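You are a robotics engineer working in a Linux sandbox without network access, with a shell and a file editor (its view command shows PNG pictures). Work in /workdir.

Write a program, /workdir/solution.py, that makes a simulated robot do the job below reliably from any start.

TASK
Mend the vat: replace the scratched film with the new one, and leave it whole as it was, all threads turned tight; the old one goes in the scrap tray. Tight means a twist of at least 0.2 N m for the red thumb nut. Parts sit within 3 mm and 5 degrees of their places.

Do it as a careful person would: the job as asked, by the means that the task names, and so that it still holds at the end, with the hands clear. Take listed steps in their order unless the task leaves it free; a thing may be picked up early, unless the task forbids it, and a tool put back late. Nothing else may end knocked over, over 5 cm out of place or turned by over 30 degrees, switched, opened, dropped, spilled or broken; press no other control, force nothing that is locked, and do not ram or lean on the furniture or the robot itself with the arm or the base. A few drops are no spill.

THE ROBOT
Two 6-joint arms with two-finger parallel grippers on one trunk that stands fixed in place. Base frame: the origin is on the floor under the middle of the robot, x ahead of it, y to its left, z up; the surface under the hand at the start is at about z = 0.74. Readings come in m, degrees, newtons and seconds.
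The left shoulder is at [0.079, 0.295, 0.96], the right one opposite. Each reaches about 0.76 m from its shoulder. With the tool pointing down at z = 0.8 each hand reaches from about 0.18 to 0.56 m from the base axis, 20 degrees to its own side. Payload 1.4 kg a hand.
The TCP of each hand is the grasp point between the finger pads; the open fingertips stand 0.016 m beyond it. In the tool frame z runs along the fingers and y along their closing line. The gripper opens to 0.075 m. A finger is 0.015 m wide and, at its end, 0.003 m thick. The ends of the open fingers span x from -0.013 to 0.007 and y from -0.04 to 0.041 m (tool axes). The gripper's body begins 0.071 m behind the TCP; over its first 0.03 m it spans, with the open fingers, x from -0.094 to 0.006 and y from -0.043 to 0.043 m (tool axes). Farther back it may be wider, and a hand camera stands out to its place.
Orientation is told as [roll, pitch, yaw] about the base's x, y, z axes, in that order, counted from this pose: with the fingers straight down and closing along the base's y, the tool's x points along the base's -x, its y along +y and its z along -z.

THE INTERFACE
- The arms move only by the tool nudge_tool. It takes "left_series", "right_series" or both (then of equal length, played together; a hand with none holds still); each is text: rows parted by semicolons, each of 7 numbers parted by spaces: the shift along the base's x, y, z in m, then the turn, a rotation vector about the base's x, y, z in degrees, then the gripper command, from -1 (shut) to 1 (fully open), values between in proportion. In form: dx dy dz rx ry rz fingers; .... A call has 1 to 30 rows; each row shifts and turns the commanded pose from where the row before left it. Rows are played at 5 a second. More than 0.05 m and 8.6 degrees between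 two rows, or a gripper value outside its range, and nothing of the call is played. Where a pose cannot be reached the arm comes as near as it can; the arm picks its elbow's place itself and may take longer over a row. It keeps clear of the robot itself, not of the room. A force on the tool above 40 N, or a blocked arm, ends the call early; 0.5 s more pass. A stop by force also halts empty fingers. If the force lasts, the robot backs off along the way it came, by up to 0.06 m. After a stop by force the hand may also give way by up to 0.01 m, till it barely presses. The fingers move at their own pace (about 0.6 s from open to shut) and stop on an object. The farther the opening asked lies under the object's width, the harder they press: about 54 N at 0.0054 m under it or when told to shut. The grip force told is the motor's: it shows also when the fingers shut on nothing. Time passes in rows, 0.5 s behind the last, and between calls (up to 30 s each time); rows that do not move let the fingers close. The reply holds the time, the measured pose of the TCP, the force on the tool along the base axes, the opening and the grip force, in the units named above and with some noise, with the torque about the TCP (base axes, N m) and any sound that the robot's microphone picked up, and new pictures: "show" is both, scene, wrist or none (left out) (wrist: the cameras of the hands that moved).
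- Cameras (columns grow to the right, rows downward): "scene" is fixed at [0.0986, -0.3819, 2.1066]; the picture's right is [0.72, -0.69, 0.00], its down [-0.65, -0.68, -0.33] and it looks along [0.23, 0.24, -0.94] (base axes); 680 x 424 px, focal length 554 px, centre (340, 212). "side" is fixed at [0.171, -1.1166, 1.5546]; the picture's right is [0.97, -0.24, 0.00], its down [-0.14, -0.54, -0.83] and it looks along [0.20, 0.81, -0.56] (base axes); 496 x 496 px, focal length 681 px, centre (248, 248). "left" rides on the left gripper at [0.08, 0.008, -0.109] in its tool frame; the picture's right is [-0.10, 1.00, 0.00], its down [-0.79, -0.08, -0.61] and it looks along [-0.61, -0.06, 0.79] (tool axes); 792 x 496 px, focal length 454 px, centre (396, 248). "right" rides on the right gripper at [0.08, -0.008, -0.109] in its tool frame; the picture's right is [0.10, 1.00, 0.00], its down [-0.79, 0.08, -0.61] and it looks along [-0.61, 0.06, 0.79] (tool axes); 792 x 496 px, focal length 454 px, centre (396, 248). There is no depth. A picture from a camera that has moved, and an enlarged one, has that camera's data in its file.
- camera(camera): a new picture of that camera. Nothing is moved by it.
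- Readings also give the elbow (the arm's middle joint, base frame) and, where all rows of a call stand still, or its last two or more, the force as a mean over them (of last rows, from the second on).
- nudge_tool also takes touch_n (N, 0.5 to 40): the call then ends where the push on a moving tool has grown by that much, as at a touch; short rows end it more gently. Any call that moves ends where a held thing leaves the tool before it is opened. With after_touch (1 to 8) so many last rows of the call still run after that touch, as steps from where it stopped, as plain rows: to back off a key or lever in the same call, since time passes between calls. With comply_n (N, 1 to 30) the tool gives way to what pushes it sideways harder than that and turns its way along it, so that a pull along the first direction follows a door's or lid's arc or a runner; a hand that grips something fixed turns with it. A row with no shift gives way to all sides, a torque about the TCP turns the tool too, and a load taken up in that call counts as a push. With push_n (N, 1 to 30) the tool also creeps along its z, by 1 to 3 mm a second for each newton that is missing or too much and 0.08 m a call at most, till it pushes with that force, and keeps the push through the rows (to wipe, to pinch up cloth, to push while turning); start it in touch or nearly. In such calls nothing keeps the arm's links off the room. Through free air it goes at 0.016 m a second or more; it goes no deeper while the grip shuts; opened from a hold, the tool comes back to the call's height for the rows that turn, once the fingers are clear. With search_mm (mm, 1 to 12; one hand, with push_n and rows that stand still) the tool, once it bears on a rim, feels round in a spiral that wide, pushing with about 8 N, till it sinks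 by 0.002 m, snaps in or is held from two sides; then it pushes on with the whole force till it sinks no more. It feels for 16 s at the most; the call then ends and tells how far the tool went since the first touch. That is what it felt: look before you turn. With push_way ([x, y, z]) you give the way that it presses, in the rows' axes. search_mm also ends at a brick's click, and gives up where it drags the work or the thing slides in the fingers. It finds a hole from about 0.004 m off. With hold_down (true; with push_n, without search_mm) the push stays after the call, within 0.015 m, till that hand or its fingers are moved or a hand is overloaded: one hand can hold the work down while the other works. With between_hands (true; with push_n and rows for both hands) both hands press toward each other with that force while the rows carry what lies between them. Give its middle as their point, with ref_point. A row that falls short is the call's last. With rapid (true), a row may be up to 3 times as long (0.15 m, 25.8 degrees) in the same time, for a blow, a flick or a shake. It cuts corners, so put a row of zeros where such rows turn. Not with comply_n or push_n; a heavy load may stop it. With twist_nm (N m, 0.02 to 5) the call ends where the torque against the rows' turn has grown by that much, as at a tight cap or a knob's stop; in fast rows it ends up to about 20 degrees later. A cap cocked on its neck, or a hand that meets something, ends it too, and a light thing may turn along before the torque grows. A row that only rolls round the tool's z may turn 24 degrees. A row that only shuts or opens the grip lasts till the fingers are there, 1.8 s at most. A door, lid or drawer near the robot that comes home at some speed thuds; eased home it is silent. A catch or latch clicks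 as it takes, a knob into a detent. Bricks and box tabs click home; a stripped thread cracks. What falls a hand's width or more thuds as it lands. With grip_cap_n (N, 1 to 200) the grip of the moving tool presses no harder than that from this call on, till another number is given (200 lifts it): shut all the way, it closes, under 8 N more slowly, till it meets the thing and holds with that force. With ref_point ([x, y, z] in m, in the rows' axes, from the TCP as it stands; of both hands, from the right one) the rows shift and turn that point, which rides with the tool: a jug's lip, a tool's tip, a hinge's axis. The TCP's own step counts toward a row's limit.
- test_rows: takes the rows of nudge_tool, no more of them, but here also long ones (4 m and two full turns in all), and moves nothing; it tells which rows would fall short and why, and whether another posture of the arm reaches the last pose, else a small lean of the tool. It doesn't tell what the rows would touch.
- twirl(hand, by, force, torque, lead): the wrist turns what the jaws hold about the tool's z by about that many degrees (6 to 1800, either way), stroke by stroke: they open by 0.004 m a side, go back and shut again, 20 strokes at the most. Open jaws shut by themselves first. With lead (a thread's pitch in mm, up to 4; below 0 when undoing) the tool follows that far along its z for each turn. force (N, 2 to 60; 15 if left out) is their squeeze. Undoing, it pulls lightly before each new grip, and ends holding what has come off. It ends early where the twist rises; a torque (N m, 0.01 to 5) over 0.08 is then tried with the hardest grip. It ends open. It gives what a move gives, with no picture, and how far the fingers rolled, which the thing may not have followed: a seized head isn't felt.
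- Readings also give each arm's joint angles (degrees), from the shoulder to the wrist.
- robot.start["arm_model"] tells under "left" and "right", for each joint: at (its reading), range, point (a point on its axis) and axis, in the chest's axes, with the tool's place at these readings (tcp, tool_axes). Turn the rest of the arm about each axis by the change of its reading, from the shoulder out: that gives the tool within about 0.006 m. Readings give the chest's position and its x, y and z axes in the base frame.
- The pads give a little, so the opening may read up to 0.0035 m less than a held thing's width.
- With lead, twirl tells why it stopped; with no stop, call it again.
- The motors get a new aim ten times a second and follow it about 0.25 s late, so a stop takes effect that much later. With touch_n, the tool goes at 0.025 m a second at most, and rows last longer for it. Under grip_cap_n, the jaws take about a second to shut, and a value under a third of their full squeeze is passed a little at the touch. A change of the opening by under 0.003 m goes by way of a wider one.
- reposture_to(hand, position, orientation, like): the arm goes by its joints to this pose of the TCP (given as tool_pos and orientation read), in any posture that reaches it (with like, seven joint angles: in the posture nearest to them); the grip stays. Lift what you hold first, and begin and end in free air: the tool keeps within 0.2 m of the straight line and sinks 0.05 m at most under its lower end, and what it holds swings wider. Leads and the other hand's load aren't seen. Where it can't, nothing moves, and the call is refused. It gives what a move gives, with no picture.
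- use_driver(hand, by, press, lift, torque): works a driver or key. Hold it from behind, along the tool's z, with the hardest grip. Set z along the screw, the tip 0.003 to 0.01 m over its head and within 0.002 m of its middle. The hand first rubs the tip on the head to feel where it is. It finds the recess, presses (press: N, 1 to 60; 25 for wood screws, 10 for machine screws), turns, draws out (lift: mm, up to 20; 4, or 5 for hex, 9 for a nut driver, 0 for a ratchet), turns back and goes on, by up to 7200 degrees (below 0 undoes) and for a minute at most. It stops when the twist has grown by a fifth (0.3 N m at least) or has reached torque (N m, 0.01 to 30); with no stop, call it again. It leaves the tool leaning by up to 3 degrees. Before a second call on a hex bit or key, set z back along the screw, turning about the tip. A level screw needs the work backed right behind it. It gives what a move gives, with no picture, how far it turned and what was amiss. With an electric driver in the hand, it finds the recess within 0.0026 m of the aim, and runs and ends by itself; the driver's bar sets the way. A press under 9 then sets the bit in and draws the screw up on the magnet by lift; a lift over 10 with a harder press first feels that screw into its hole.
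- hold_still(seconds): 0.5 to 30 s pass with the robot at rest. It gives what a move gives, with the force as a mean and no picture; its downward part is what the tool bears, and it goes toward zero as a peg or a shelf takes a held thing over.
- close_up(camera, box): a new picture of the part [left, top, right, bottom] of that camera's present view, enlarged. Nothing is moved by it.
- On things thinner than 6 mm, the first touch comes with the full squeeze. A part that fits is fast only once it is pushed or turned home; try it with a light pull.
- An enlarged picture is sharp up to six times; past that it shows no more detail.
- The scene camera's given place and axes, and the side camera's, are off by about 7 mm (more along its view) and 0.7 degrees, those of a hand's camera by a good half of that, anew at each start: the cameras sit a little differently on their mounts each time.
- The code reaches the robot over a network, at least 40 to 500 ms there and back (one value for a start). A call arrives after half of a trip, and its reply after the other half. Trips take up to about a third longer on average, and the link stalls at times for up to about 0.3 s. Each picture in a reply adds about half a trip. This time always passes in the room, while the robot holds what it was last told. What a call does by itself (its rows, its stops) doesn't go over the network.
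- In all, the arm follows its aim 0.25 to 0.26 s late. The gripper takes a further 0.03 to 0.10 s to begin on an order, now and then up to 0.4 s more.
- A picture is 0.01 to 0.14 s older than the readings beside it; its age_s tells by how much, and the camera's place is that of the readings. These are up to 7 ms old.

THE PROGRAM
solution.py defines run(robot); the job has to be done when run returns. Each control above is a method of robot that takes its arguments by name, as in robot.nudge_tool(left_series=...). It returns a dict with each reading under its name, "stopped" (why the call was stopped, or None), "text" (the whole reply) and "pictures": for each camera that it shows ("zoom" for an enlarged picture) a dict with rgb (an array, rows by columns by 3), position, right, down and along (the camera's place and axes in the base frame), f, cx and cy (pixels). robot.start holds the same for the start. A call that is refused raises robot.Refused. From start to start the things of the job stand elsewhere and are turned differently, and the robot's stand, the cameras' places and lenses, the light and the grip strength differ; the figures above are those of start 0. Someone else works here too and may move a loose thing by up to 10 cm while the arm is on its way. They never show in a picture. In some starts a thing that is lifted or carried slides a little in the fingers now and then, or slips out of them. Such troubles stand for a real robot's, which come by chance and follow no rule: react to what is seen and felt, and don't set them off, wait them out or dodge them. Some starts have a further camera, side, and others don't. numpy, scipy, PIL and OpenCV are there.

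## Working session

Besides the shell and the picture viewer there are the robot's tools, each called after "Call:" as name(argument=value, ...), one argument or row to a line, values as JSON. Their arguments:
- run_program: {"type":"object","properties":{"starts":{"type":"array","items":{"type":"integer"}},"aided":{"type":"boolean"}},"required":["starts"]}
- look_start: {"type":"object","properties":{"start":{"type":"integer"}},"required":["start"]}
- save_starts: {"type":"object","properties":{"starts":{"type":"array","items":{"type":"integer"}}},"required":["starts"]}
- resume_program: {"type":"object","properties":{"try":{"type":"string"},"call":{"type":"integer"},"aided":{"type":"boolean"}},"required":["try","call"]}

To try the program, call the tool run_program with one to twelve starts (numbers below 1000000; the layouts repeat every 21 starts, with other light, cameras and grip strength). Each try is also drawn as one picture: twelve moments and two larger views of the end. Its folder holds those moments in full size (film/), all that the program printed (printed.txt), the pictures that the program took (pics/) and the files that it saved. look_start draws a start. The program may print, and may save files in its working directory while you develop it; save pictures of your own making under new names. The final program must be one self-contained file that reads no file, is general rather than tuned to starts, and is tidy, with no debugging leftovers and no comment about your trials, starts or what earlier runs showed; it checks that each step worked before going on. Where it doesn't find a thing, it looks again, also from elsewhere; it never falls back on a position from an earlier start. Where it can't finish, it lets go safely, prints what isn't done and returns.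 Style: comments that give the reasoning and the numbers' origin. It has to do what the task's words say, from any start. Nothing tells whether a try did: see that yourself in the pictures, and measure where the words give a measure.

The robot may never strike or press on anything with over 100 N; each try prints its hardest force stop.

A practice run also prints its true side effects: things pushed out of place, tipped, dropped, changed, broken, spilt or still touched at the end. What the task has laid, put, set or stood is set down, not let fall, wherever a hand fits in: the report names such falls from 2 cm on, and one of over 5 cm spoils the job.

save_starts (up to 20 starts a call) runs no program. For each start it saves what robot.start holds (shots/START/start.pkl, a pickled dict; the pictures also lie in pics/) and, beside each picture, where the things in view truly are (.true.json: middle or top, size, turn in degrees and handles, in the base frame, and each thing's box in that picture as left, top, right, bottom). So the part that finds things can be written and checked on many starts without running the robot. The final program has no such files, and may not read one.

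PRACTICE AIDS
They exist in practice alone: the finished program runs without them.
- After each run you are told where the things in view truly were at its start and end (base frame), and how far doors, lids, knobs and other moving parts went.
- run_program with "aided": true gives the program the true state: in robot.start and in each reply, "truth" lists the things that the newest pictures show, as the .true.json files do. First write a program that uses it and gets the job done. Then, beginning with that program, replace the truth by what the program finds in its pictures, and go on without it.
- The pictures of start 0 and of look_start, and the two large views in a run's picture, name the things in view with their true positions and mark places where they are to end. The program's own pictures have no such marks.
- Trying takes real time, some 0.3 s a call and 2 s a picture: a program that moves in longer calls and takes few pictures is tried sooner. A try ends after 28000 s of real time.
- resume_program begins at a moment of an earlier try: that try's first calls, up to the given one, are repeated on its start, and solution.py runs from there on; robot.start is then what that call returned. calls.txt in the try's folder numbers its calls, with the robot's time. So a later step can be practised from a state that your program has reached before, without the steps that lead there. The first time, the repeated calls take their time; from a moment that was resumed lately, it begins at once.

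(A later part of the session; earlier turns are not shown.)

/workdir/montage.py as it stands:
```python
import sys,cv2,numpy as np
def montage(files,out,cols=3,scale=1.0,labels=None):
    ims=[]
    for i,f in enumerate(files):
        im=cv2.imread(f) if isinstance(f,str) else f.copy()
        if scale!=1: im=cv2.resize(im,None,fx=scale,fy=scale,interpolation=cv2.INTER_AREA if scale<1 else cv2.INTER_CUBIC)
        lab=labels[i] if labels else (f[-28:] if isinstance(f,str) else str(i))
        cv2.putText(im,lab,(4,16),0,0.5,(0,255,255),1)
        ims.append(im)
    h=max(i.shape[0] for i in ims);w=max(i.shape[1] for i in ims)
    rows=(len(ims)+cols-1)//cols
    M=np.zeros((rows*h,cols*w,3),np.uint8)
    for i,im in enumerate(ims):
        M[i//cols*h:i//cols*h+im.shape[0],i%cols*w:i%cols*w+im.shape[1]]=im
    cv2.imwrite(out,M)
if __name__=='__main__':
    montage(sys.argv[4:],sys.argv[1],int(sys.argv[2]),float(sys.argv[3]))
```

View /workdir/tmp/m1.jpg

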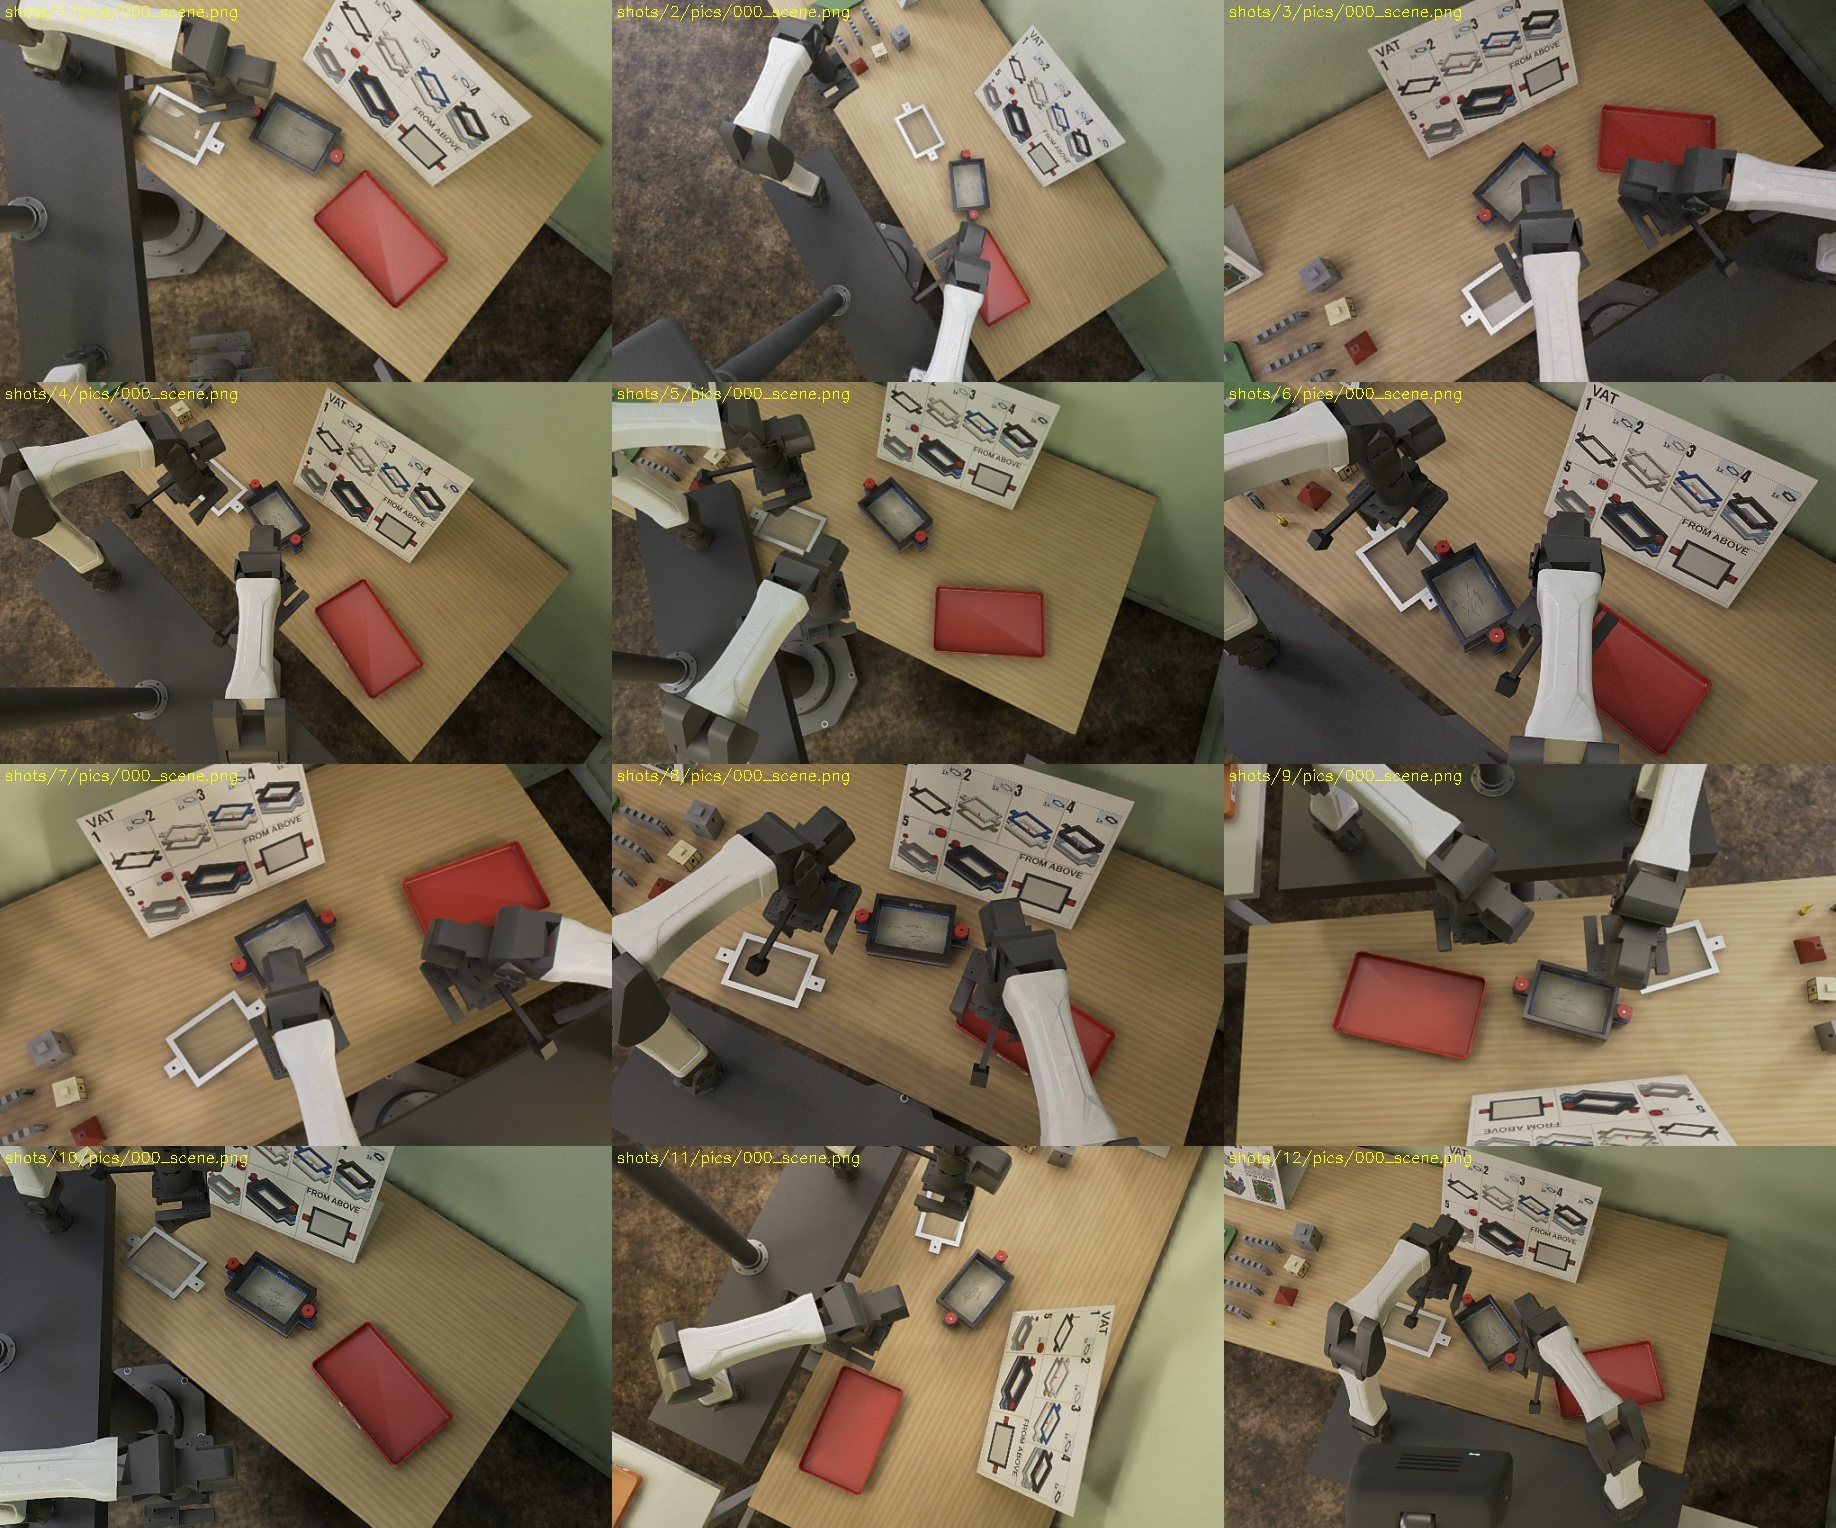

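View /workdir/tmp/m2.jpg

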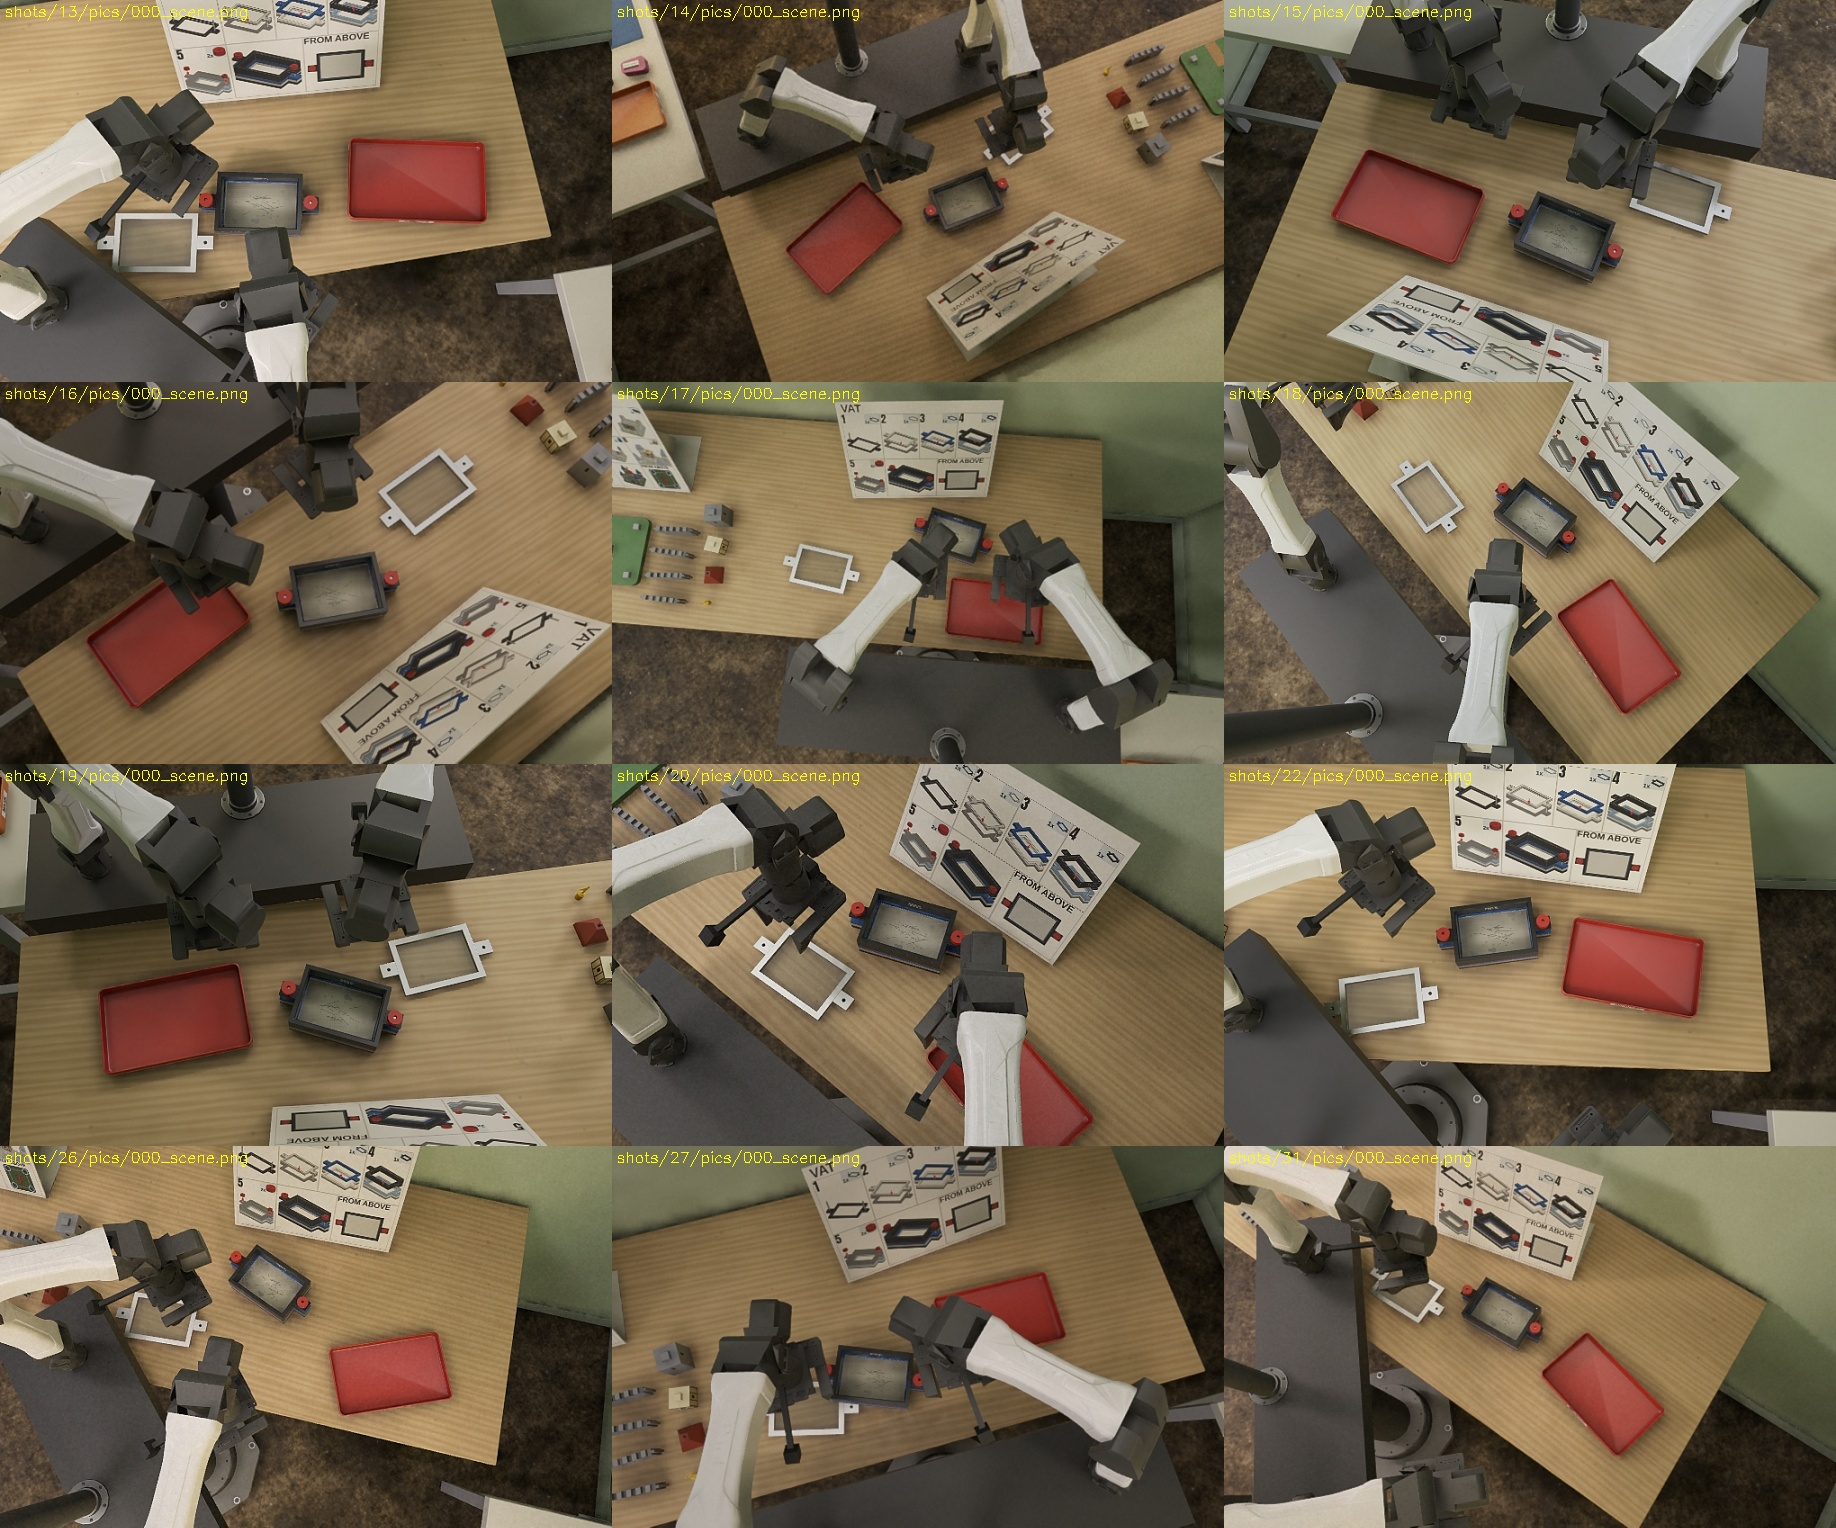

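```bash
cd /workdir; cat > solution.py <<'E'
import numpy as np, time
def proj(p,X):
    d=np.array(X)-p['position']; z=d@p['along']
    return p['cx']+p['f']*(d@p['right'])/z, p['cy']+p['f']*(d@p['down'])/z
def run(robot):
    s=robot.start
    print(s['truth'])
    print([a for a in dir(robot) if not a.startswith('_')])
    r=robot.nudge_tool(left_series=';'.join(['-0.005 0.03 0.005 0 0 0 1']*10),right_series=';'.join(['-0.005 -0.04 0.005 0 0 0 1']*10),show='both')
    print(r['text']); print(r.keys())
    for cam,X,w in (('scene',(0.49,0.10,0.78),85),('scene',(0.726,0.012,0.86),150),('side',(0.49,0.10,0.78),75),('side',(0.518,0.002,0.78),30),('scene',(0.294,0.333,0.745),85),('side',(0.294,0.333,0.745),85)):
        u,v=proj(r['pictures'].get(cam,s['pictures'][cam]),X)
        try:
            z=robot.close_up(camera=cam,box=[int(u-w),int(v-w*.7),int(u+w),int(v+w*.7)])
            print(z['text'][:400],{k:(x.shape if k=='rgb' else x) for k,x in z['pictures']['zoom'].items()})
        except robot.Refused as e: print('ref',e)
E
```

```text
(no output)
```

Call:
run_program(
  starts=[8],
  aided=true,
)

```text
start 8: the program ran to its end; ended at 3 s after 7 calls; force stops 0; side effects: none; picture: runs/003_start8/film.png
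truly, at the start (base frame, m): vat bottom frame middle [0.49, 0.101, 0.774], turned -74.0 degrees; new film middle [0.294, 0.333, 0.745], turned -83.0 degrees; sealing ring middle [0.49, 0.101, 0.765], turned -74.0 degrees; vat wall middle [0.49, 0.101, 0.784], turned -74.0 degrees; red thumb nut middle [0.463, 0.199, 0.805], turned -74.0 degrees; red thumb nut middle [0.518, 0.002, 0.805], turned -74.0 degrees; scratched film middle [0.49, 0.101, 0.755], turned -74.0 degrees; scrap tray top [0.409, -0.209, 0.744], turned -100.0 degrees; scrap tray middle [0.409, -0.209, 0.752], turned -100.0 degrees; vat leaflet middle [0.726, 0.012, 0.873], turned -85.0 degrees
truly, at the end (base frame, m): vat bottom frame middle [0.49, 0.101, 0.774], turned -74.0 degrees; new film middle [0.294, 0.333, 0.745], turned -83.0 degrees; sealing ring middle [0.49, 0.101, 0.765], turned -74.0 degrees; vat wall middle [0.49, 0.101, 0.784], turned -74.0 degrees; red thumb nut middle [0.463, 0.199, 0.805], turned -74.0 degrees; red thumb nut middle [0.518, 0.002, 0.805], turned -74.0 degrees; scratched film middle [0.49, 0.101, 0.755], turned -74.0 degrees; scrap tray top [0.409, -0.209, 0.744], turned -100.0 degrees; yellow flag middle [0.265, 0.628, 0.765], turned -90.0 degrees; keep roof middle [0.35, 0.63, 0.765], turned -86.0 degrees; timbered storey middle [0.44, 0.63, 0.763], turned -98.0 degrees; gate wall middle [0.265, 0.755, 0.766], turned -92.0 degrees; plain wall middle [0.335, 0.755, 0.766], turned -87.0 degrees; square keep middle [0.53, 0.63, 0.777], turned -84.0 degrees; plain wall middle [0.405, 0.755, 0.766], turned -94.0 degrees; plain wall middle [0.475, 0.755, 0.766], turned -88.0 degrees
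 [-0.01, 0.03, 0.0]
right_opening: 0.075
right_finger_force: 0.0
right_joint angles: [-40.5, 11.7, 0.0, 79.9, 87.4, 90.4, -40.5]
right_elbow: [0.1161, -0.3478, 1.2182]
left joints allow a turn about the tool's z of: [80.0, -160.0]
right joints allow a turn about the tool's z of: [0.0, 0.0]
chest position: [-0.0, 0.0, 0.9599]
chest axes: [[1.0, 0.0, 0.0], [0.0, 1.0, 0.0], [0.0, 0.0, 1.0]]
dict_keys(['stopped', 'text', 't', 'left_tool_pos', 'left_orientation', 'left_wrist_force', 'left_ft_torque', 'left_opening', 'left_finger_force', 'left_joint angles', 'left_elbow', 'left hand out of reach, approached as far as the arm can', 'right_tool_pos', 'right_orientation', 'right_wrist_force', 'right_ft_torque', 'right_opening', 'right_finger_force', 'right_joint angles', 'right_elbow', "left joints allow a turn about the tool's z of", "right joints allow a turn about the tool's z of", 'chest position', 'chest axes', 'truth', 'pictures'])
3.56 times; it has an f, cx and cy of its own {'position': array([ 0.1251, -0.067 ,  1.7918]), 'right': array([ 0.429 , -0.9033,  0.    ]), 'down': array([-0.8553, -0.4062, -0.3218]), 'along': array([ 0.2907,  0.138 , -0.9468]), 'f': 2075.3, 'cx': 329.3, 'cy': 317.1, 'age_s': 0.098, 'rgb': (424, 680, 3)}
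ref -27 is not a number from 0 to 424
3.31 times; it has an f, cx and cy of its own {'position': array([0.6246, 0.6386, 1.5925]), 'right': array([-0.9201,  0.3917,  0.    ]), 'down': array([ 0.3213,  0.7547, -0.572 ]), 'along': array([-0.224 , -0.5263, -0.8202]), 'f': 1916.4, 'cx': 419.9, 'cy': 219.9, 'age_s': 0.1, 'rgb': (496, 496, 3)}
8.27 times; it has an f, cx and cy of its own {'position': array([0.6246, 0.6386, 1.5925]), 'right': array([-0.9201,  0.3917,  0.    ]), 'down': array([ 0.3213,  0.7547, -0.572 ]), 'along': array([-0.224 , -0.5263, -0.8202]), 'f': 4790.9, 'cx': 958.9, 'cy': 487.7, 'age_s': 0.091, 'rgb': (496, 496, 3)}
3.56 times; it has an f, cx and cy of its own {'position': array([ 0.1251, -0.067 ,  1.7918]), 'right': array([ 0.429 , -0.9033,  0.    ]), 'down': array([-0.8553, -0.4062, -0.3218]), 'along': array([ 0.2907,  0.138 , -0.9468]), 'f': 2075.3, 'cx': 888.7, 'cy': 156.8, 'age_s': 0.089, 'rgb': (424, 680, 3)}
2.92 times; it has an f, cx and cy of its own {'position': array([0.6246, 0.6386, 1.5925]), 'right': array([-0.9201,  0.3917,  0.    ]), 'down': array([ 0.3213,  0.7547, -0.572 ]), 'along': array([-0.224 , -0.5263, -0.8202]), 'f': 1690.9, 'cx': -84.6, 'cy': -19.0, 'age_s': 0.098, 'rgb': (496, 496, 3)}
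```

```bash
cd /workdir; ls -R runs/003_start8; cat runs/003_start8/calls.txt | cut -c1-200; sed -n 2,25p runs/003_start8/printed.txt | cut -c1-400; python3 montage.py tmp/m1.jpg 3 1 runs/003_start8/pics/*zoom*.png
```

```text
runs/003_start8:
calls.txt
film
film.png
pics
printed.txt
solution.py

runs/003_start8/film:
00_0s.png
01_0s.png
02_0s.png
03_3s.png
04_3s.png
05_3s.png
06_3s.png
07_3s.png
08_3s.png
09_3s.png
10_3s.png
11_3s.png

runs/003_start8/pics:
000_left.json
000_left.png
000_right.json
000_right.png
000_scene.json
000_scene.png
000_side.json
000_side.png
001_left.json
001_left.png
001_right.json
001_right.png
001_scene.json
001_scene.png
002_zoom.json
002_zoom.png
003_zoom.json
003_zoom.png
004_zoom.json
004_zoom.png
005_zoom.json
005_zoom.png
006_zoom.json
006_zoom.png
1 2.6 s nudge_tool
2 2.8 s close_up
3 2.9 s close_up
4 3.0 s close_up
5 3.0 s close_up
6 3.1 s close_up
['Refused', 'start']
t: 2.6
left_tool_pos: [0.2829, 0.4934, 1.0243]
left_orientation: [0.2, 1.0, 0.1]
left_wrist_force: [-2.0, -0.6, -0.2]
left_ft_torque: [-0.01, -0.01, 0.02]
left_opening: 0.075
left_finger_force: 0.0
left_joint angles: [-35.6, 14.2, 0.0, 78.6, 87.8, 90.8, -35.5]
left_elbow: [0.1291, 0.349, 1.2159]
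left hand out of reach, approached as far as the arm can: row 10 (row 10: joint 4 at its end (1 is at the shoulder); short by 0.022 m and 0.0 degrees)
right_tool_pos: [0.2617, -0.5115, 1.0307]
right_orientation: [-0.9, -0.4, -0.1]
right_wrist_force: [2.4, -0.7, 1.1]
right_ft_torque: [-0.01, 0.03, 0.0]
right_opening: 0.075
right_finger_force: 0.0
right_joint angles: [-40.5, 11.7, 0.0, 79.9, 87.4, 90.4, -40.5]
right_elbow: [0.1161, -0.3478, 1.2182]
left joints allow a turn about the tool's z of: [80.0, -160.0]
right joints allow a turn about the tool's z of: [0.0, 0.0]
chest position: [-0.0, 0.0, 0.9599]
chest axes: [[1.0, 0.0, 0.0], [0.0, 1.0, 0.0], [0.0, 0.0, 1.0]]
dict_keys(['stopped', 'text', 't', 'left_tool_pos', 'left_orientation', 'left_wrist_force', 'left_ft_torque', 'left_opening', 'left_finger_force', 'left_joint angles', 'left_elbow', 'left hand out of reach, approached as far as the arm can', 'right_tool_pos', 'right_orientation', 'right_wrist_force', 'right_ft_torque', 'right_opening', 'right_finger_force', 'right_joint angles', 'right_elbow', "le
```

View /workdir/tmp/m1.jpg

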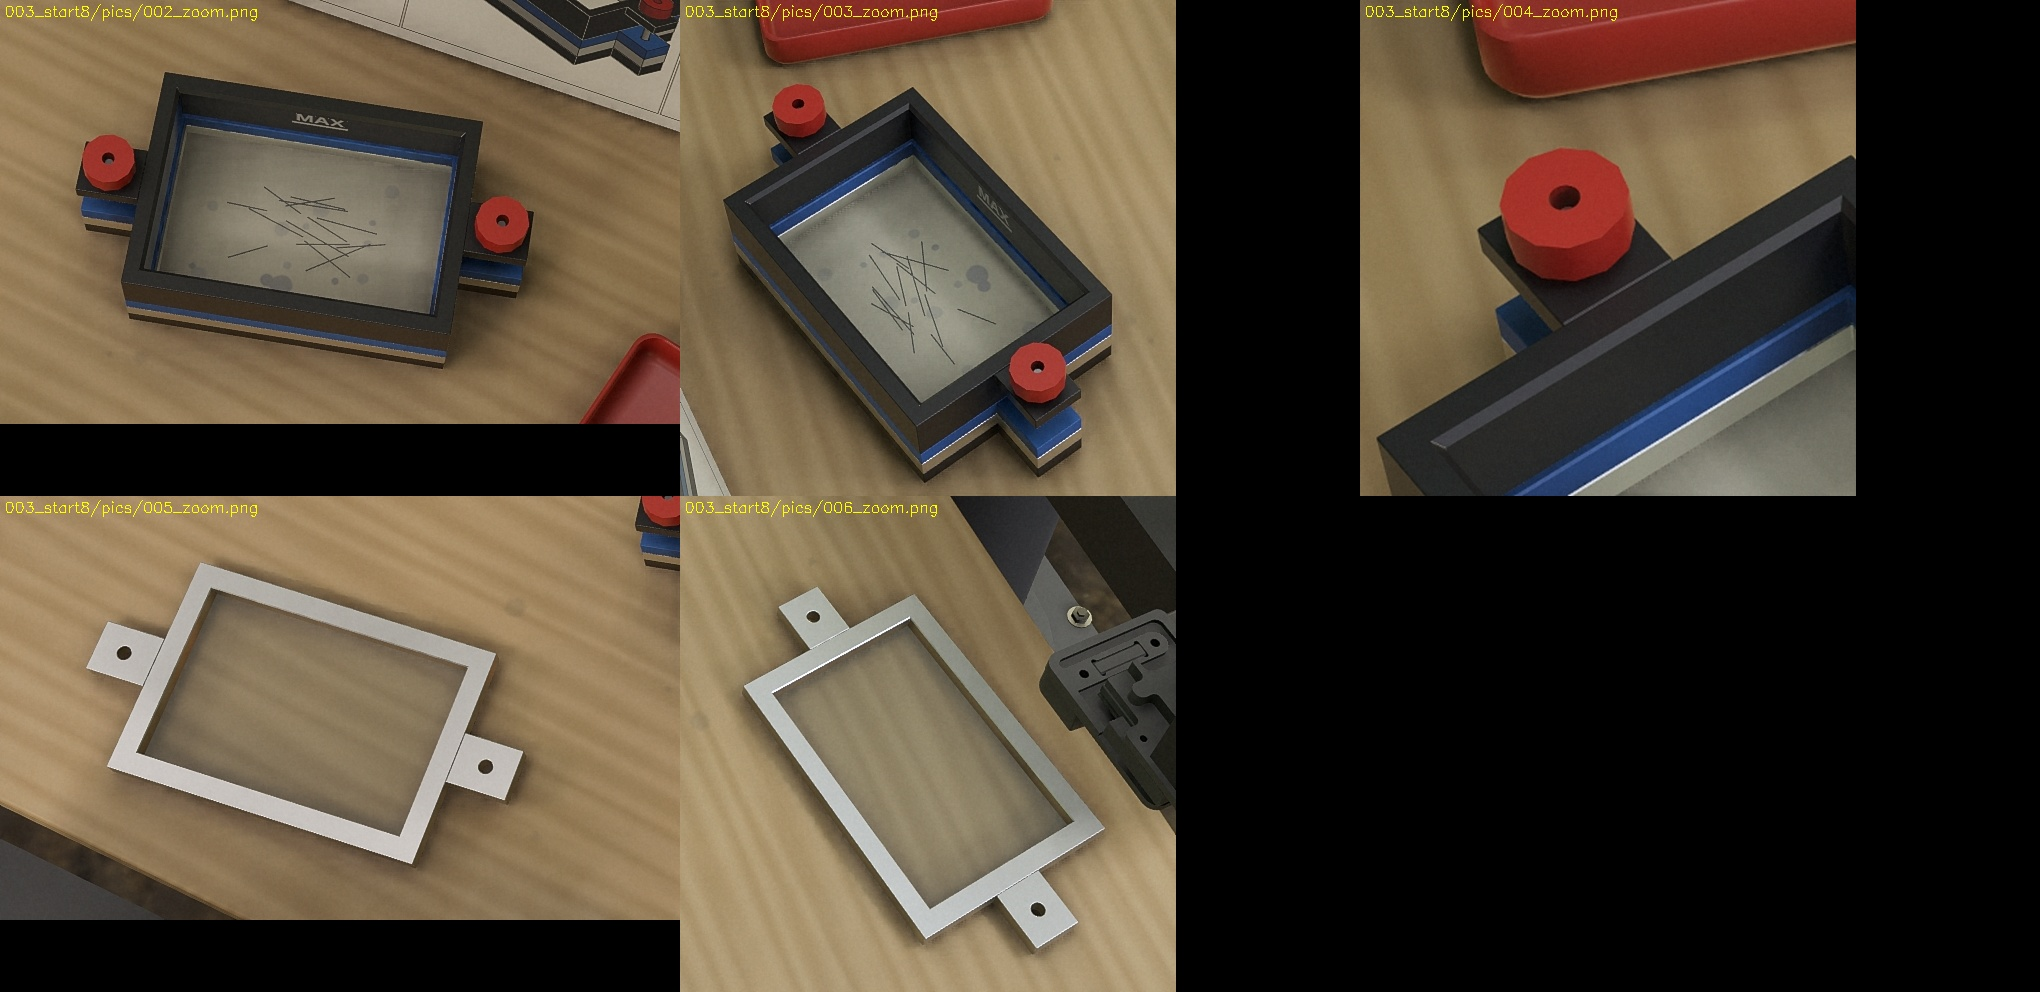

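```bash
cd /workdir; mkdir -p src; cat > src/kin0.py <<'E'
import numpy as np, pickle, time
from scipy.spatial.transform import Rotation as Rot
DOWN=np.diag([-1.,1.,-1.])
def rotv(v): return Rot.from_rotvec(v).as_matrix()
def logr(R): return Rot.from_matrix(R).as_rotvec()
def rz(d): return rotv([0,0,np.radians(d)])
def ry(d): return rotv([0,np.radians(d),0])
def rx(d): return rotv([np.radians(d),0,0])
def pose(R=None,p=(0,0,0)):
    T=np.eye(4)
    if R is not None: T[:3,:3]=R
    T[:3,3]=p; return T
def inv(T): return pose(T[:3,:3].T,-T[:3,:3].T@T[:3,3])
def read_pose(r,h): return pose(Rot.from_euler('xyz',r[h+'_orientation'],degrees=True).as_matrix()@DOWN,r[h+'_tool_pos'])
J=[0,1,3,4,5,6]
class Arm:
    def __init__(s,start,h):
        m=start['arm_model'][h]; c=np.array(start['chest position'])
        s.at=np.radians(np.array(m['at'])[J]); s.rng=np.radians(np.array(m['range'])[J])
        s.pt=np.array(m['point'])[J]+c; s.ax=np.array(m['axis'])[J]; s.ax/=np.linalg.norm(s.ax,axis=1)[:,None]
        s.T0=pose(Rot.from_matrix(np.array(m['tool_axes']).T).as_matrix(),np.array(m['tcp'])+c)
    def fk(s,q,jac=False):
        T=np.eye(4); A=[];P=[]
        Rs=Rot.from_rotvec(s.ax*(q-s.at)[:,None]).as_matrix()
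        for i in range(6):
            A.append(T[:3,:3]@s.ax[i]);P.append(T[:3,:3]@s.pt[i]+T[:3,3])
            T=T@pose(Rs[i],s.pt[i]-Rs[i]@s.pt[i])
        T=T@s.T0
        if not jac: return T
        A=np.array(A);P=np.array(P)
        return T,np.vstack([np.cross(A,T[:3,3]-P).T,A.T])
    def ik(s,T,q=None):
        q=s.at.copy() if q is None else q.copy()
        W=np.array([1,1,1,.2,.2,.2])
        for i in range(60):
            F,Jm=s.fk(q,True)
            e=np.r_[T[:3,3]-F[:3,3],logr(T[:3,:3]@F[:3,:3].T)]*W
            if np.linalg.norm(e)<1e-5: break
            Jw=Jm*W[:,None]
            d=np.linalg.solve(Jw.T@Jw+1e-5*np.eye(6),Jw.T@e)
            q=np.clip(q+d*min(1,.4/np.abs(d).max()),s.rng[:,0],s.rng[:,1])
        return q,np.linalg.norm(e)
E
cat > tmp/a.py <<'E'
import sys; sys.path.insert(0,'src')
from kin0 import *
np.set_printoptions(precision=4,suppress=True,linewidth=150)
s=pickle.load(open('shots/8/start.pkl','rb'))
L=Arm(s,'left');R=Arm(s,'right')
print(L.T0,read_pose(s,'left'))
print(L.fk(np.radians([-35.6, 14.2, 78.6, 87.8, 90.8, -35.5])),R.fk(np.radians([-40.5, 11.7,  79.9, 87.4, 90.4, -40.5])))
for z in (0.76,0.82,0.88,0.95):
  for tilt in (0,15,30,45):
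    out=[]
    for yaw in (0,45,90,110):
        ok=[]
        for r in np.arange(0.08,0.8,0.01):
            T=pose(ry(-tilt)@rz(yaw)@DOWN,[0.06+r,0.3,z])
            q,e=L.ik(T)
            if e<1e-4 and np.degrees(q[2])<150: ok.append(r)
        out.append('%.2f-%.2f'%(min(ok),max(ok)) if ok else '-')
    print(z,tilt,out)
for r in (0.2,0.3,0.4,0.45,0.47,0.48,0.488):
    q,e=L.ik(pose(DOWN,[0.06+r,0.3,0.8]));print(r,np.degrees(q),e)
E
python3 tmp/a.py
```

```text
[[-0.9998  0.0021 -0.0205  0.3287]
 [ 0.002   1.      0.004   0.214 ]
 [ 0.0205  0.0039 -0.9998  0.982 ]
 [ 0.      0.      0.      1.    ]] [[-0.9998  0.0018 -0.0209  0.3286]
 [ 0.0017  1.      0.0035  0.214 ]
 [ 0.0209  0.0035 -0.9998  0.9822]
 [ 0.      0.      0.      1.    ]]
[[-0.9999 -0.0017 -0.0165  0.2829]
 [-0.0017  1.      0.0053  0.4938]
 [ 0.0165  0.0053 -0.9998  1.0243]
 [ 0.      0.      0.      1.    ]] [[-1.      0.0002  0.0088  0.2619]
 [ 0.0001  0.9999 -0.0166 -0.5115]
 [-0.0088 -0.0166 -0.9998  1.0309]
 [ 0.      0.      0.      1.    ]]
0.76 0 ['0.17-0.49', '0.18-0.50', '0.21-0.53', '0.22-0.54']
0.76 15 ['0.23-0.55', '0.24-0.56', '0.27-0.59', '0.29-0.61']
0.76 30 ['0.30-0.61', '0.31-0.62', '0.33-0.65', '0.35-0.66']
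0.76 45 ['0.36-0.67', '0.36-0.68', '0.38-0.70', '0.39-0.71']
0.82 0 ['0.15-0.48', '0.16-0.49', '0.18-0.52', '0.20-0.53']
0.82 15 ['0.21-0.54', '0.22-0.55', '0.25-0.58', '0.27-0.60']
0.82 30 ['0.28-0.61', '0.29-0.62', '0.32-0.65', '0.34-0.66']
0.82 45 ['0.35-0.67', '0.36-0.68', '0.38-0.70', '0.39-0.71']
0.88 0 ['0.09-0.46', '0.10-0.47', '0.12-0.50', '0.14-0.52']
0.88 15 ['0.15-0.52', '0.16-0.54', '0.20-0.57', '0.22-0.58']
0.88 30 ['0.23-0.59', '0.24-0.60', '0.28-0.63', '0.30-0.65']
0.88 45 ['0.31-0.66', '0.33-0.67', '0.36-0.69', '0.38-0.70']
0.95 0 ['0.08-0.41', '0.08-0.42', '0.08-0.45', '0.08-0.47']
0.95 15 ['0.08-0.50', '0.08-0.51', '0.08-0.54', '0.08-0.56']
0.95 30 ['0.08-0.56', '0.08-0.58', '0.09-0.61', '0.11-0.63']
0.95 45 ['0.08-0.63', '0.10-0.65', '0.29-0.67', '0.32-0.69']
0.2 [ -0.0078  10.2013 138.9212  30.8844  90.0013  -0.0094] 1.4818029519355759e-08
0.3 [ -0.0047  27.8852 113.2192  38.9024  90.0013  -0.0062] 3.0190977059953293e-07
0.4 [-0.003  46.839  80.342  52.8257 90.0013 -0.0045] 1.6133017673341886e-06
0.45 [-0.0023 59.5348 56.4769 63.995  90.0013 -0.0039] 1.137451578138466e-07
0.47 [-0.0021 66.9227 42.1051 70.9784 90.0013 -0.0037] 5.105324574645827e-06
0.48 [-0.002  72.5288 30.9899 76.4877 90.0013 -0.0036] 1.8188661169252289e-06
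0.488 [-0.002  84.6564  6.3783 88.     90.0013 -0.0035] 0.001969146502363255
```

```bash
cd /workdir; cat > src/exp_base.py <<'E'
np.set_printoptions(precision=4,suppress=True,linewidth=170)
def proj(p,X):
    d=np.array(X)-p['position']; z=d@p['along']
    return p['cx']+p['f']*(d@p['right'])/z, p['cy']+p['f']*(d@p['down'])/z
class Rig:
    def __init__(s,robot):
        s.robot=robot; s.r=robot.start; s.log=[]; s.n=0
        s.cmd={h:read_pose(s.r,h) for h in ('left','right')}; s.g={h:(1. if s.r[h+'_finger_force']<2 else -1.) for h in ('left','right')}
        s.pics=dict(robot.start.get('pictures',{}))
    def call(s,name,**k):
        r=getattr(s.robot,name)(**k); s.n+=1
        if 'left_tool_pos' in r: s.r=r
        s.pics.update(r.get('pictures',{}))
        s.log.append((s.n,name,k,{a:b for a,b in r.items() if a!='pictures'},{h:s.cmd[h].copy() for h in s.cmd}))
        pickle.dump(s.log,open('log.pkl','wb'))
        return r
    def rows(s,h,T,g,step=.03,ang=7,n=None):
        d=T[:3,3]-s.cmd[h][:3,3]; w=np.degrees(logr(T[:3,:3]@s.cmd[h][:3,:3].T))
        n=n or max(1,int(np.ceil(max(np.linalg.norm(d)/step,np.linalg.norm(w)/ang))))
        return [np.r_[d/n,w/n,g]]*n
    def go(s,h,T=None,g=None,step=.03,ang=7,still=2,say=True,**k):
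        if g is not None: s.g[h]=g
        if T is None: T=s.cmd[h]
        rows=s.rows(h,T,s.g[h],step,ang)+[np.r_[np.zeros(6),s.g[h]]]*still
        s.cmd[h]=T.copy()
        while rows:
            kk=dict(k)
            if len(rows)>30: kk.pop('show',None)
            r=s.call('nudge_tool',**{h+'_series':';'.join(' '.join('%.6f'%x for x in a) for a in rows[:30])},**kk); rows=rows[30:]
            if r['stopped']: break
        if say: s.say(h)
        return r
    def say(s,h):
        r=s.r; M=read_pose(r,h); T=s.cmd[h]
        print(s.n,h[0],'t',r['t'],'p',M[:3,3],'err',np.round((M[:3,3]-T[:3,3])*1000,1),np.round(np.degrees(logr(M[:3,:3]@T[:3,:3].T)),1),'F',r[h+'_wrist_force'],r[h+'_ft_torque'],'o',r[h+'_opening'],r[h+'_finger_force'],r['stopped'] or '',[k+':'+str(v) for k,v in r.items() if not k.startswith(('left_','right_','chest','left joints','right joints')) and k not in ('text','t','stopped','truth','pictures')] or '')
    def zoom(s,cam,X,w):
        p=s.pics[cam]; H,W=p['rgb'].shape[:2]
        u,v=proj(p,X) if len(X)==3 else X; hh=w*H/W
        u=np.clip(u,w,W-w); v=np.clip(v,hh,H-hh)
        return s.call('close_up',camera=cam,box=[int(u-w),int(v-hh),int(u+w),int(v+hh)])
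def thing(r,name,i=0):
    t=r['truth']; t=t['things'] if isinstance(t,dict) else t
    return [x for x in t if x['name']==name and 'centre' in x][i]
E
cat > tmp/e.py <<'E'
def run(robot):
    g=Rig(robot); h='left'
    g.go('right',pose(DOWN,[.27,-.4,.96]))
    g.zoom('scene',(0.726,0.012,0.86),150)
    g.go(h,pose(DOWN,[.3,.3,.95]),show='wrist')
    A=pose(rz(16)@DOWN,[.44,.086,.86])
    g.go(h,A,show='wrist')
    g.go(h,g=0,show='wrist',still=4)
    g.go(h,g=-1,show='wrist',still=4)
    g.zoom('left',(396,200),66)
    g.zoom('scene',(.44,.086,.88),80)
    g.zoom('side',(.44,.086,.88),60)
    g.go(h,g=1,still=4)
    # hysteresis
    for d in ([.03,0,0],[-.03,0,0],[0,.03,0],[0,-.03,0],[0,0,.03],[0,0,-.02]):
        B=A.copy();B[:3,3]+=d
        g.go(h,B); g.go(h,A,step=.01,show='wrist')
    for R in (rx(8),rx(-8),ry(8),ry(-8),rz(8),rz(-8)):
        B=A.copy();B[:3,:3]=R@A[:3,:3]
        g.go(h,B); g.go(h,A,ang=3,show='wrist')
    for ax in range(3):
        for sg in (1,1,1,1,1,1,-1,-1,-1,-1,-1,-1,-1,-1,-1,-1,-1,-1,1,1,1,1,1,1):
            B=g.cmd[h].copy();B[ax,3]+=sg*.001
            g.go(h,B)
    for T in (pose(rz(-30)@DOWN,[.45,.12,.87]),pose(rz(-74)@DOWN,[.47,.16,.87]),pose(rz(-120)@DOWN,[.5,.15,.87]),pose(rz(60)@DOWN,[.47,.06,.87]),pose(rz(16)@ry(-20)@DOWN,[.42,.08,.83]),pose(rz(16)@ry(-40)@DOWN,[.39,.07,.80]),pose(rz(16)@DOWN,[.38,.07,.80]),pose(rz(7)@DOWN,[.29,.333,.86]),pose(rz(7)@DOWN,[.29,.333,.80]),pose(rz(-83)@DOWN,[.29,.38,.80])):
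        B=g.cmd[h].copy();B[2,3]=max(B[2,3],.87); g.go(h,B,say=False,still=0)
        B=T.copy();B[2,3]=max(B[2,3],.87); g.go(h,B,say=False,still=0)
        g.go(h,T,show='wrist')
E
cat src/kin0.py src/exp_base.py tmp/e.py > solution.py
```

```text
(no output)
```

Call:
run_program(
  starts=[8],
  aided=true,
)

```text
start 8: the program ran to its end; ended at 179 s after 136 calls; force stops 0; side effects: none; picture: runs/004_start8/film.png
truly, at the start (base frame, m): vat bottom frame middle [0.49, 0.101, 0.774], turned -74.0 degrees; new film middle [0.294, 0.333, 0.745], turned -83.0 degrees; sealing ring middle [0.49, 0.101, 0.765], turned -74.0 degrees; vat wall middle [0.49, 0.101, 0.784], turned -74.0 degrees; red thumb nut middle [0.463, 0.199, 0.805], turned -74.0 degrees; red thumb nut middle [0.518, 0.002, 0.805], turned -74.0 degrees; scratched film middle [0.49, 0.101, 0.755], turned -74.0 degrees; scrap tray top [0.409, -0.209, 0.744], turned -100.0 degrees; scrap tray middle [0.409, -0.209, 0.752], turned -100.0 degrees; vat leaflet middle [0.726, 0.012, 0.873], turned -85.0 degrees
truly, at the end (base frame, m): vat bottom frame middle [0.49, 0.101, 0.774], turned -74.0 degrees; new film middle [0.294, 0.333, 0.745], turned -83.0 degrees; sealing ring middle [0.49, 0.101, 0.765], turned -74.0 degrees; vat wall middle [0.49, 0.101, 0.784], turned -74.0 degrees; red thumb nut middle [0.463, 0.199, 0.805], turned -74.0 degrees; red thumb nut middle [0.518, 0.002, 0.805], turned -74.0 degrees; scratched film middle [0.49, 0.101, 0.755], turned -74.0 degrees; scrap tray top [0.409, -0.209, 0.744], turned -100.0 degrees; keep roof middle [0.35, 0.63, 0.765], turned -86.0 degrees; timbered storey middle [0.44, 0.63, 0.763], turned -98.0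 degrees; scrap tray middle [0.409, -0.209, 0.752], turned -100.0 degrees; square keep middle [0.53, 0.63, 0.777], turned -84.0 degrees; gate wall middle [0.265, 0.755, 0.766], turned -92.0 degrees; plain wall middle [0.335, 0.755, 0.766], turned -87.0 degrees; plain wall middle [0.405, 0.755, 0.766], turned -94.0 degrees; plain wall middle [0.475, 0.755, 0.766], turned -88.0 degrees
0.7, 0.7] [-0.01, 0.01, -0.01] o 0.075 0.0  
98 l t 123.2 p [0.4393 0.0852 0.8573] err [-0.7 -0.8  1.3] [ 0.  -0.1  0. ] F [-0.2, 1.0, -0.1] [-0.02, 0.04, -0.01] o 0.075 0.0  
99 l t 124.4 p [0.4397 0.0855 0.8568] err [-0.3 -0.5  1.8] [-0.  -0.2 -0. ] F [0.7, 0.0, 0.0] [0.04, 0.0, 0.0] o 0.075 0.1  
100 l t 125.5 p [0.4397 0.0854 0.8562] err [-0.3 -0.6  2.2] [-0.  -0.2 -0. ] F [-0.1, 0.4, 0.6] [-0.02, 0.0, 0.03] o 0.075 0.0  
101 l t 126.7 p [0.4398 0.0853 0.8562] err [-0.2 -0.7  1.2] [-0.  -0.2 -0. ] F [-1.1, 0.5, 0.2] [0.03, 0.05, 0.04] o 0.075 0.2  
102 l t 127.9 p [0.4398 0.0853 0.8563] err [-0.2 -0.7  0.3] [-0.  -0.2 -0. ] F [-0.5, 0.9, -0.1] [-0.02, 0.0, -0.01] o 0.075 0.2  
103 l t 129.0 p [0.4397 0.0854 0.8563] err [-0.3 -0.6 -0.7] [-0.  -0.2 -0. ] F [-0.6, -0.3, -0.4] [-0.01, -0.02, 0.01] o 0.075 0.1  
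104 l t 130.3 p [0.44   0.0853 0.8572] err [ 0.  -0.7 -0.8] [ 0.  -0.1  0. ] F [-0.6, -0.5, 0.5] [-0.01, -0.03, 0.0] o 0.075 0.1  
105 l t 131.4 p [0.4398 0.0853 0.8584] err [-0.2 -0.7 -0.6] [ 0.  -0.1  0. ] F [-0.4, 0.0, 0.5] [0.01, -0.02, 0.01] o 0.075 0.0  
106 l t 132.6 p [0.4399 0.0852 0.8584] err [-0.1 -0.8 -1.6] [ 0.  -0.1  0. ] F [-1.6, 0.8, -0.1] [-0.01, 0.0, 0.01] o 0.075 0.0  
109 l t 136.5 p [0.449  0.1188 0.8697] err [-1.  -1.2 -0.3] [ 0.2 -0.1 -0. ] F [-0.9, -0.2, 0.3] [0.0, 0.01, -0.03] o 0.075 0.0  
112 l t 140.4 p [0.4686 0.1591 0.8671] err [-1.4 -0.9 -2.9] [0.1 0.3 0.1] F [1.2, 0.0, 0.2] [-0.01, -0.01, 0.01] o 0.075 0.0  
115 l t 144.3 p [0.4998 0.1513 0.8672] err [-0.2  1.3 -2.8] [0.1 0.5 0.3] F [1.9, -0.9, -0.1] [0.0, -0.03, 0.02] o 0.075 0.0  
118 l t 152.1 p [0.4655 0.0625 0.8623] err [-4.5  2.5 -7.7] [ 0.6  1.2 -0. ] F [-1.9, 1.3, -1.3] [-0.01, 0.02, -0.02] o 0.075 0.1  
121 l t 156.3 p [0.4196 0.0789 0.8318] err [-0.4 -1.1  1.8] [-0.5 -0.   0.2] F [0.3, -0.9, 0.2] [-0.01, 0.02, 0.0] o 0.075 0.0  
124 l t 160.0 p [0.3887 0.0691 0.8016] err [-1.3 -0.9  1.6] [-0.2  0.1 -0. ] F [0.4, 0.2, 0.1] [-0.03, -0.02, 0.04] o 0.075 0.0  
127 l t 164.5 p [0.3795 0.0688 0.801 ] err [-0.5 -1.2  1. ] [ 0.1 -0.4 -0.1] F [0.8, 0.4, 0.9] [0.01, 0.0, 0.05] o 0.075 0.2  
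130 l t 169.4 p [0.2893 0.334  0.8615] err [-0.7  1.   1.5] [ 0.3 -0.4  0.2] F [0.3, -0.3, 1.1] [0.0, 0.0, -0.03] o 0.075 0.0  
133 l t 172.6 p [0.29   0.3338 0.8005] err [0.  0.8 0.5] [ 0.4 -0.5  0.1] F [0.4, -0.2, 1.0] [0.04, 0.03, 0.03] o 0.075 0.1  
136 l t 178.5 p [0.2888 0.3796 0.8009] err [-1.2 -0.4  0.9] [ 0.1 -0.1  0.1] F [1.6, -0.9, -0.3] [0.01, -0.04, 0.0] o 0.075 0.1
```

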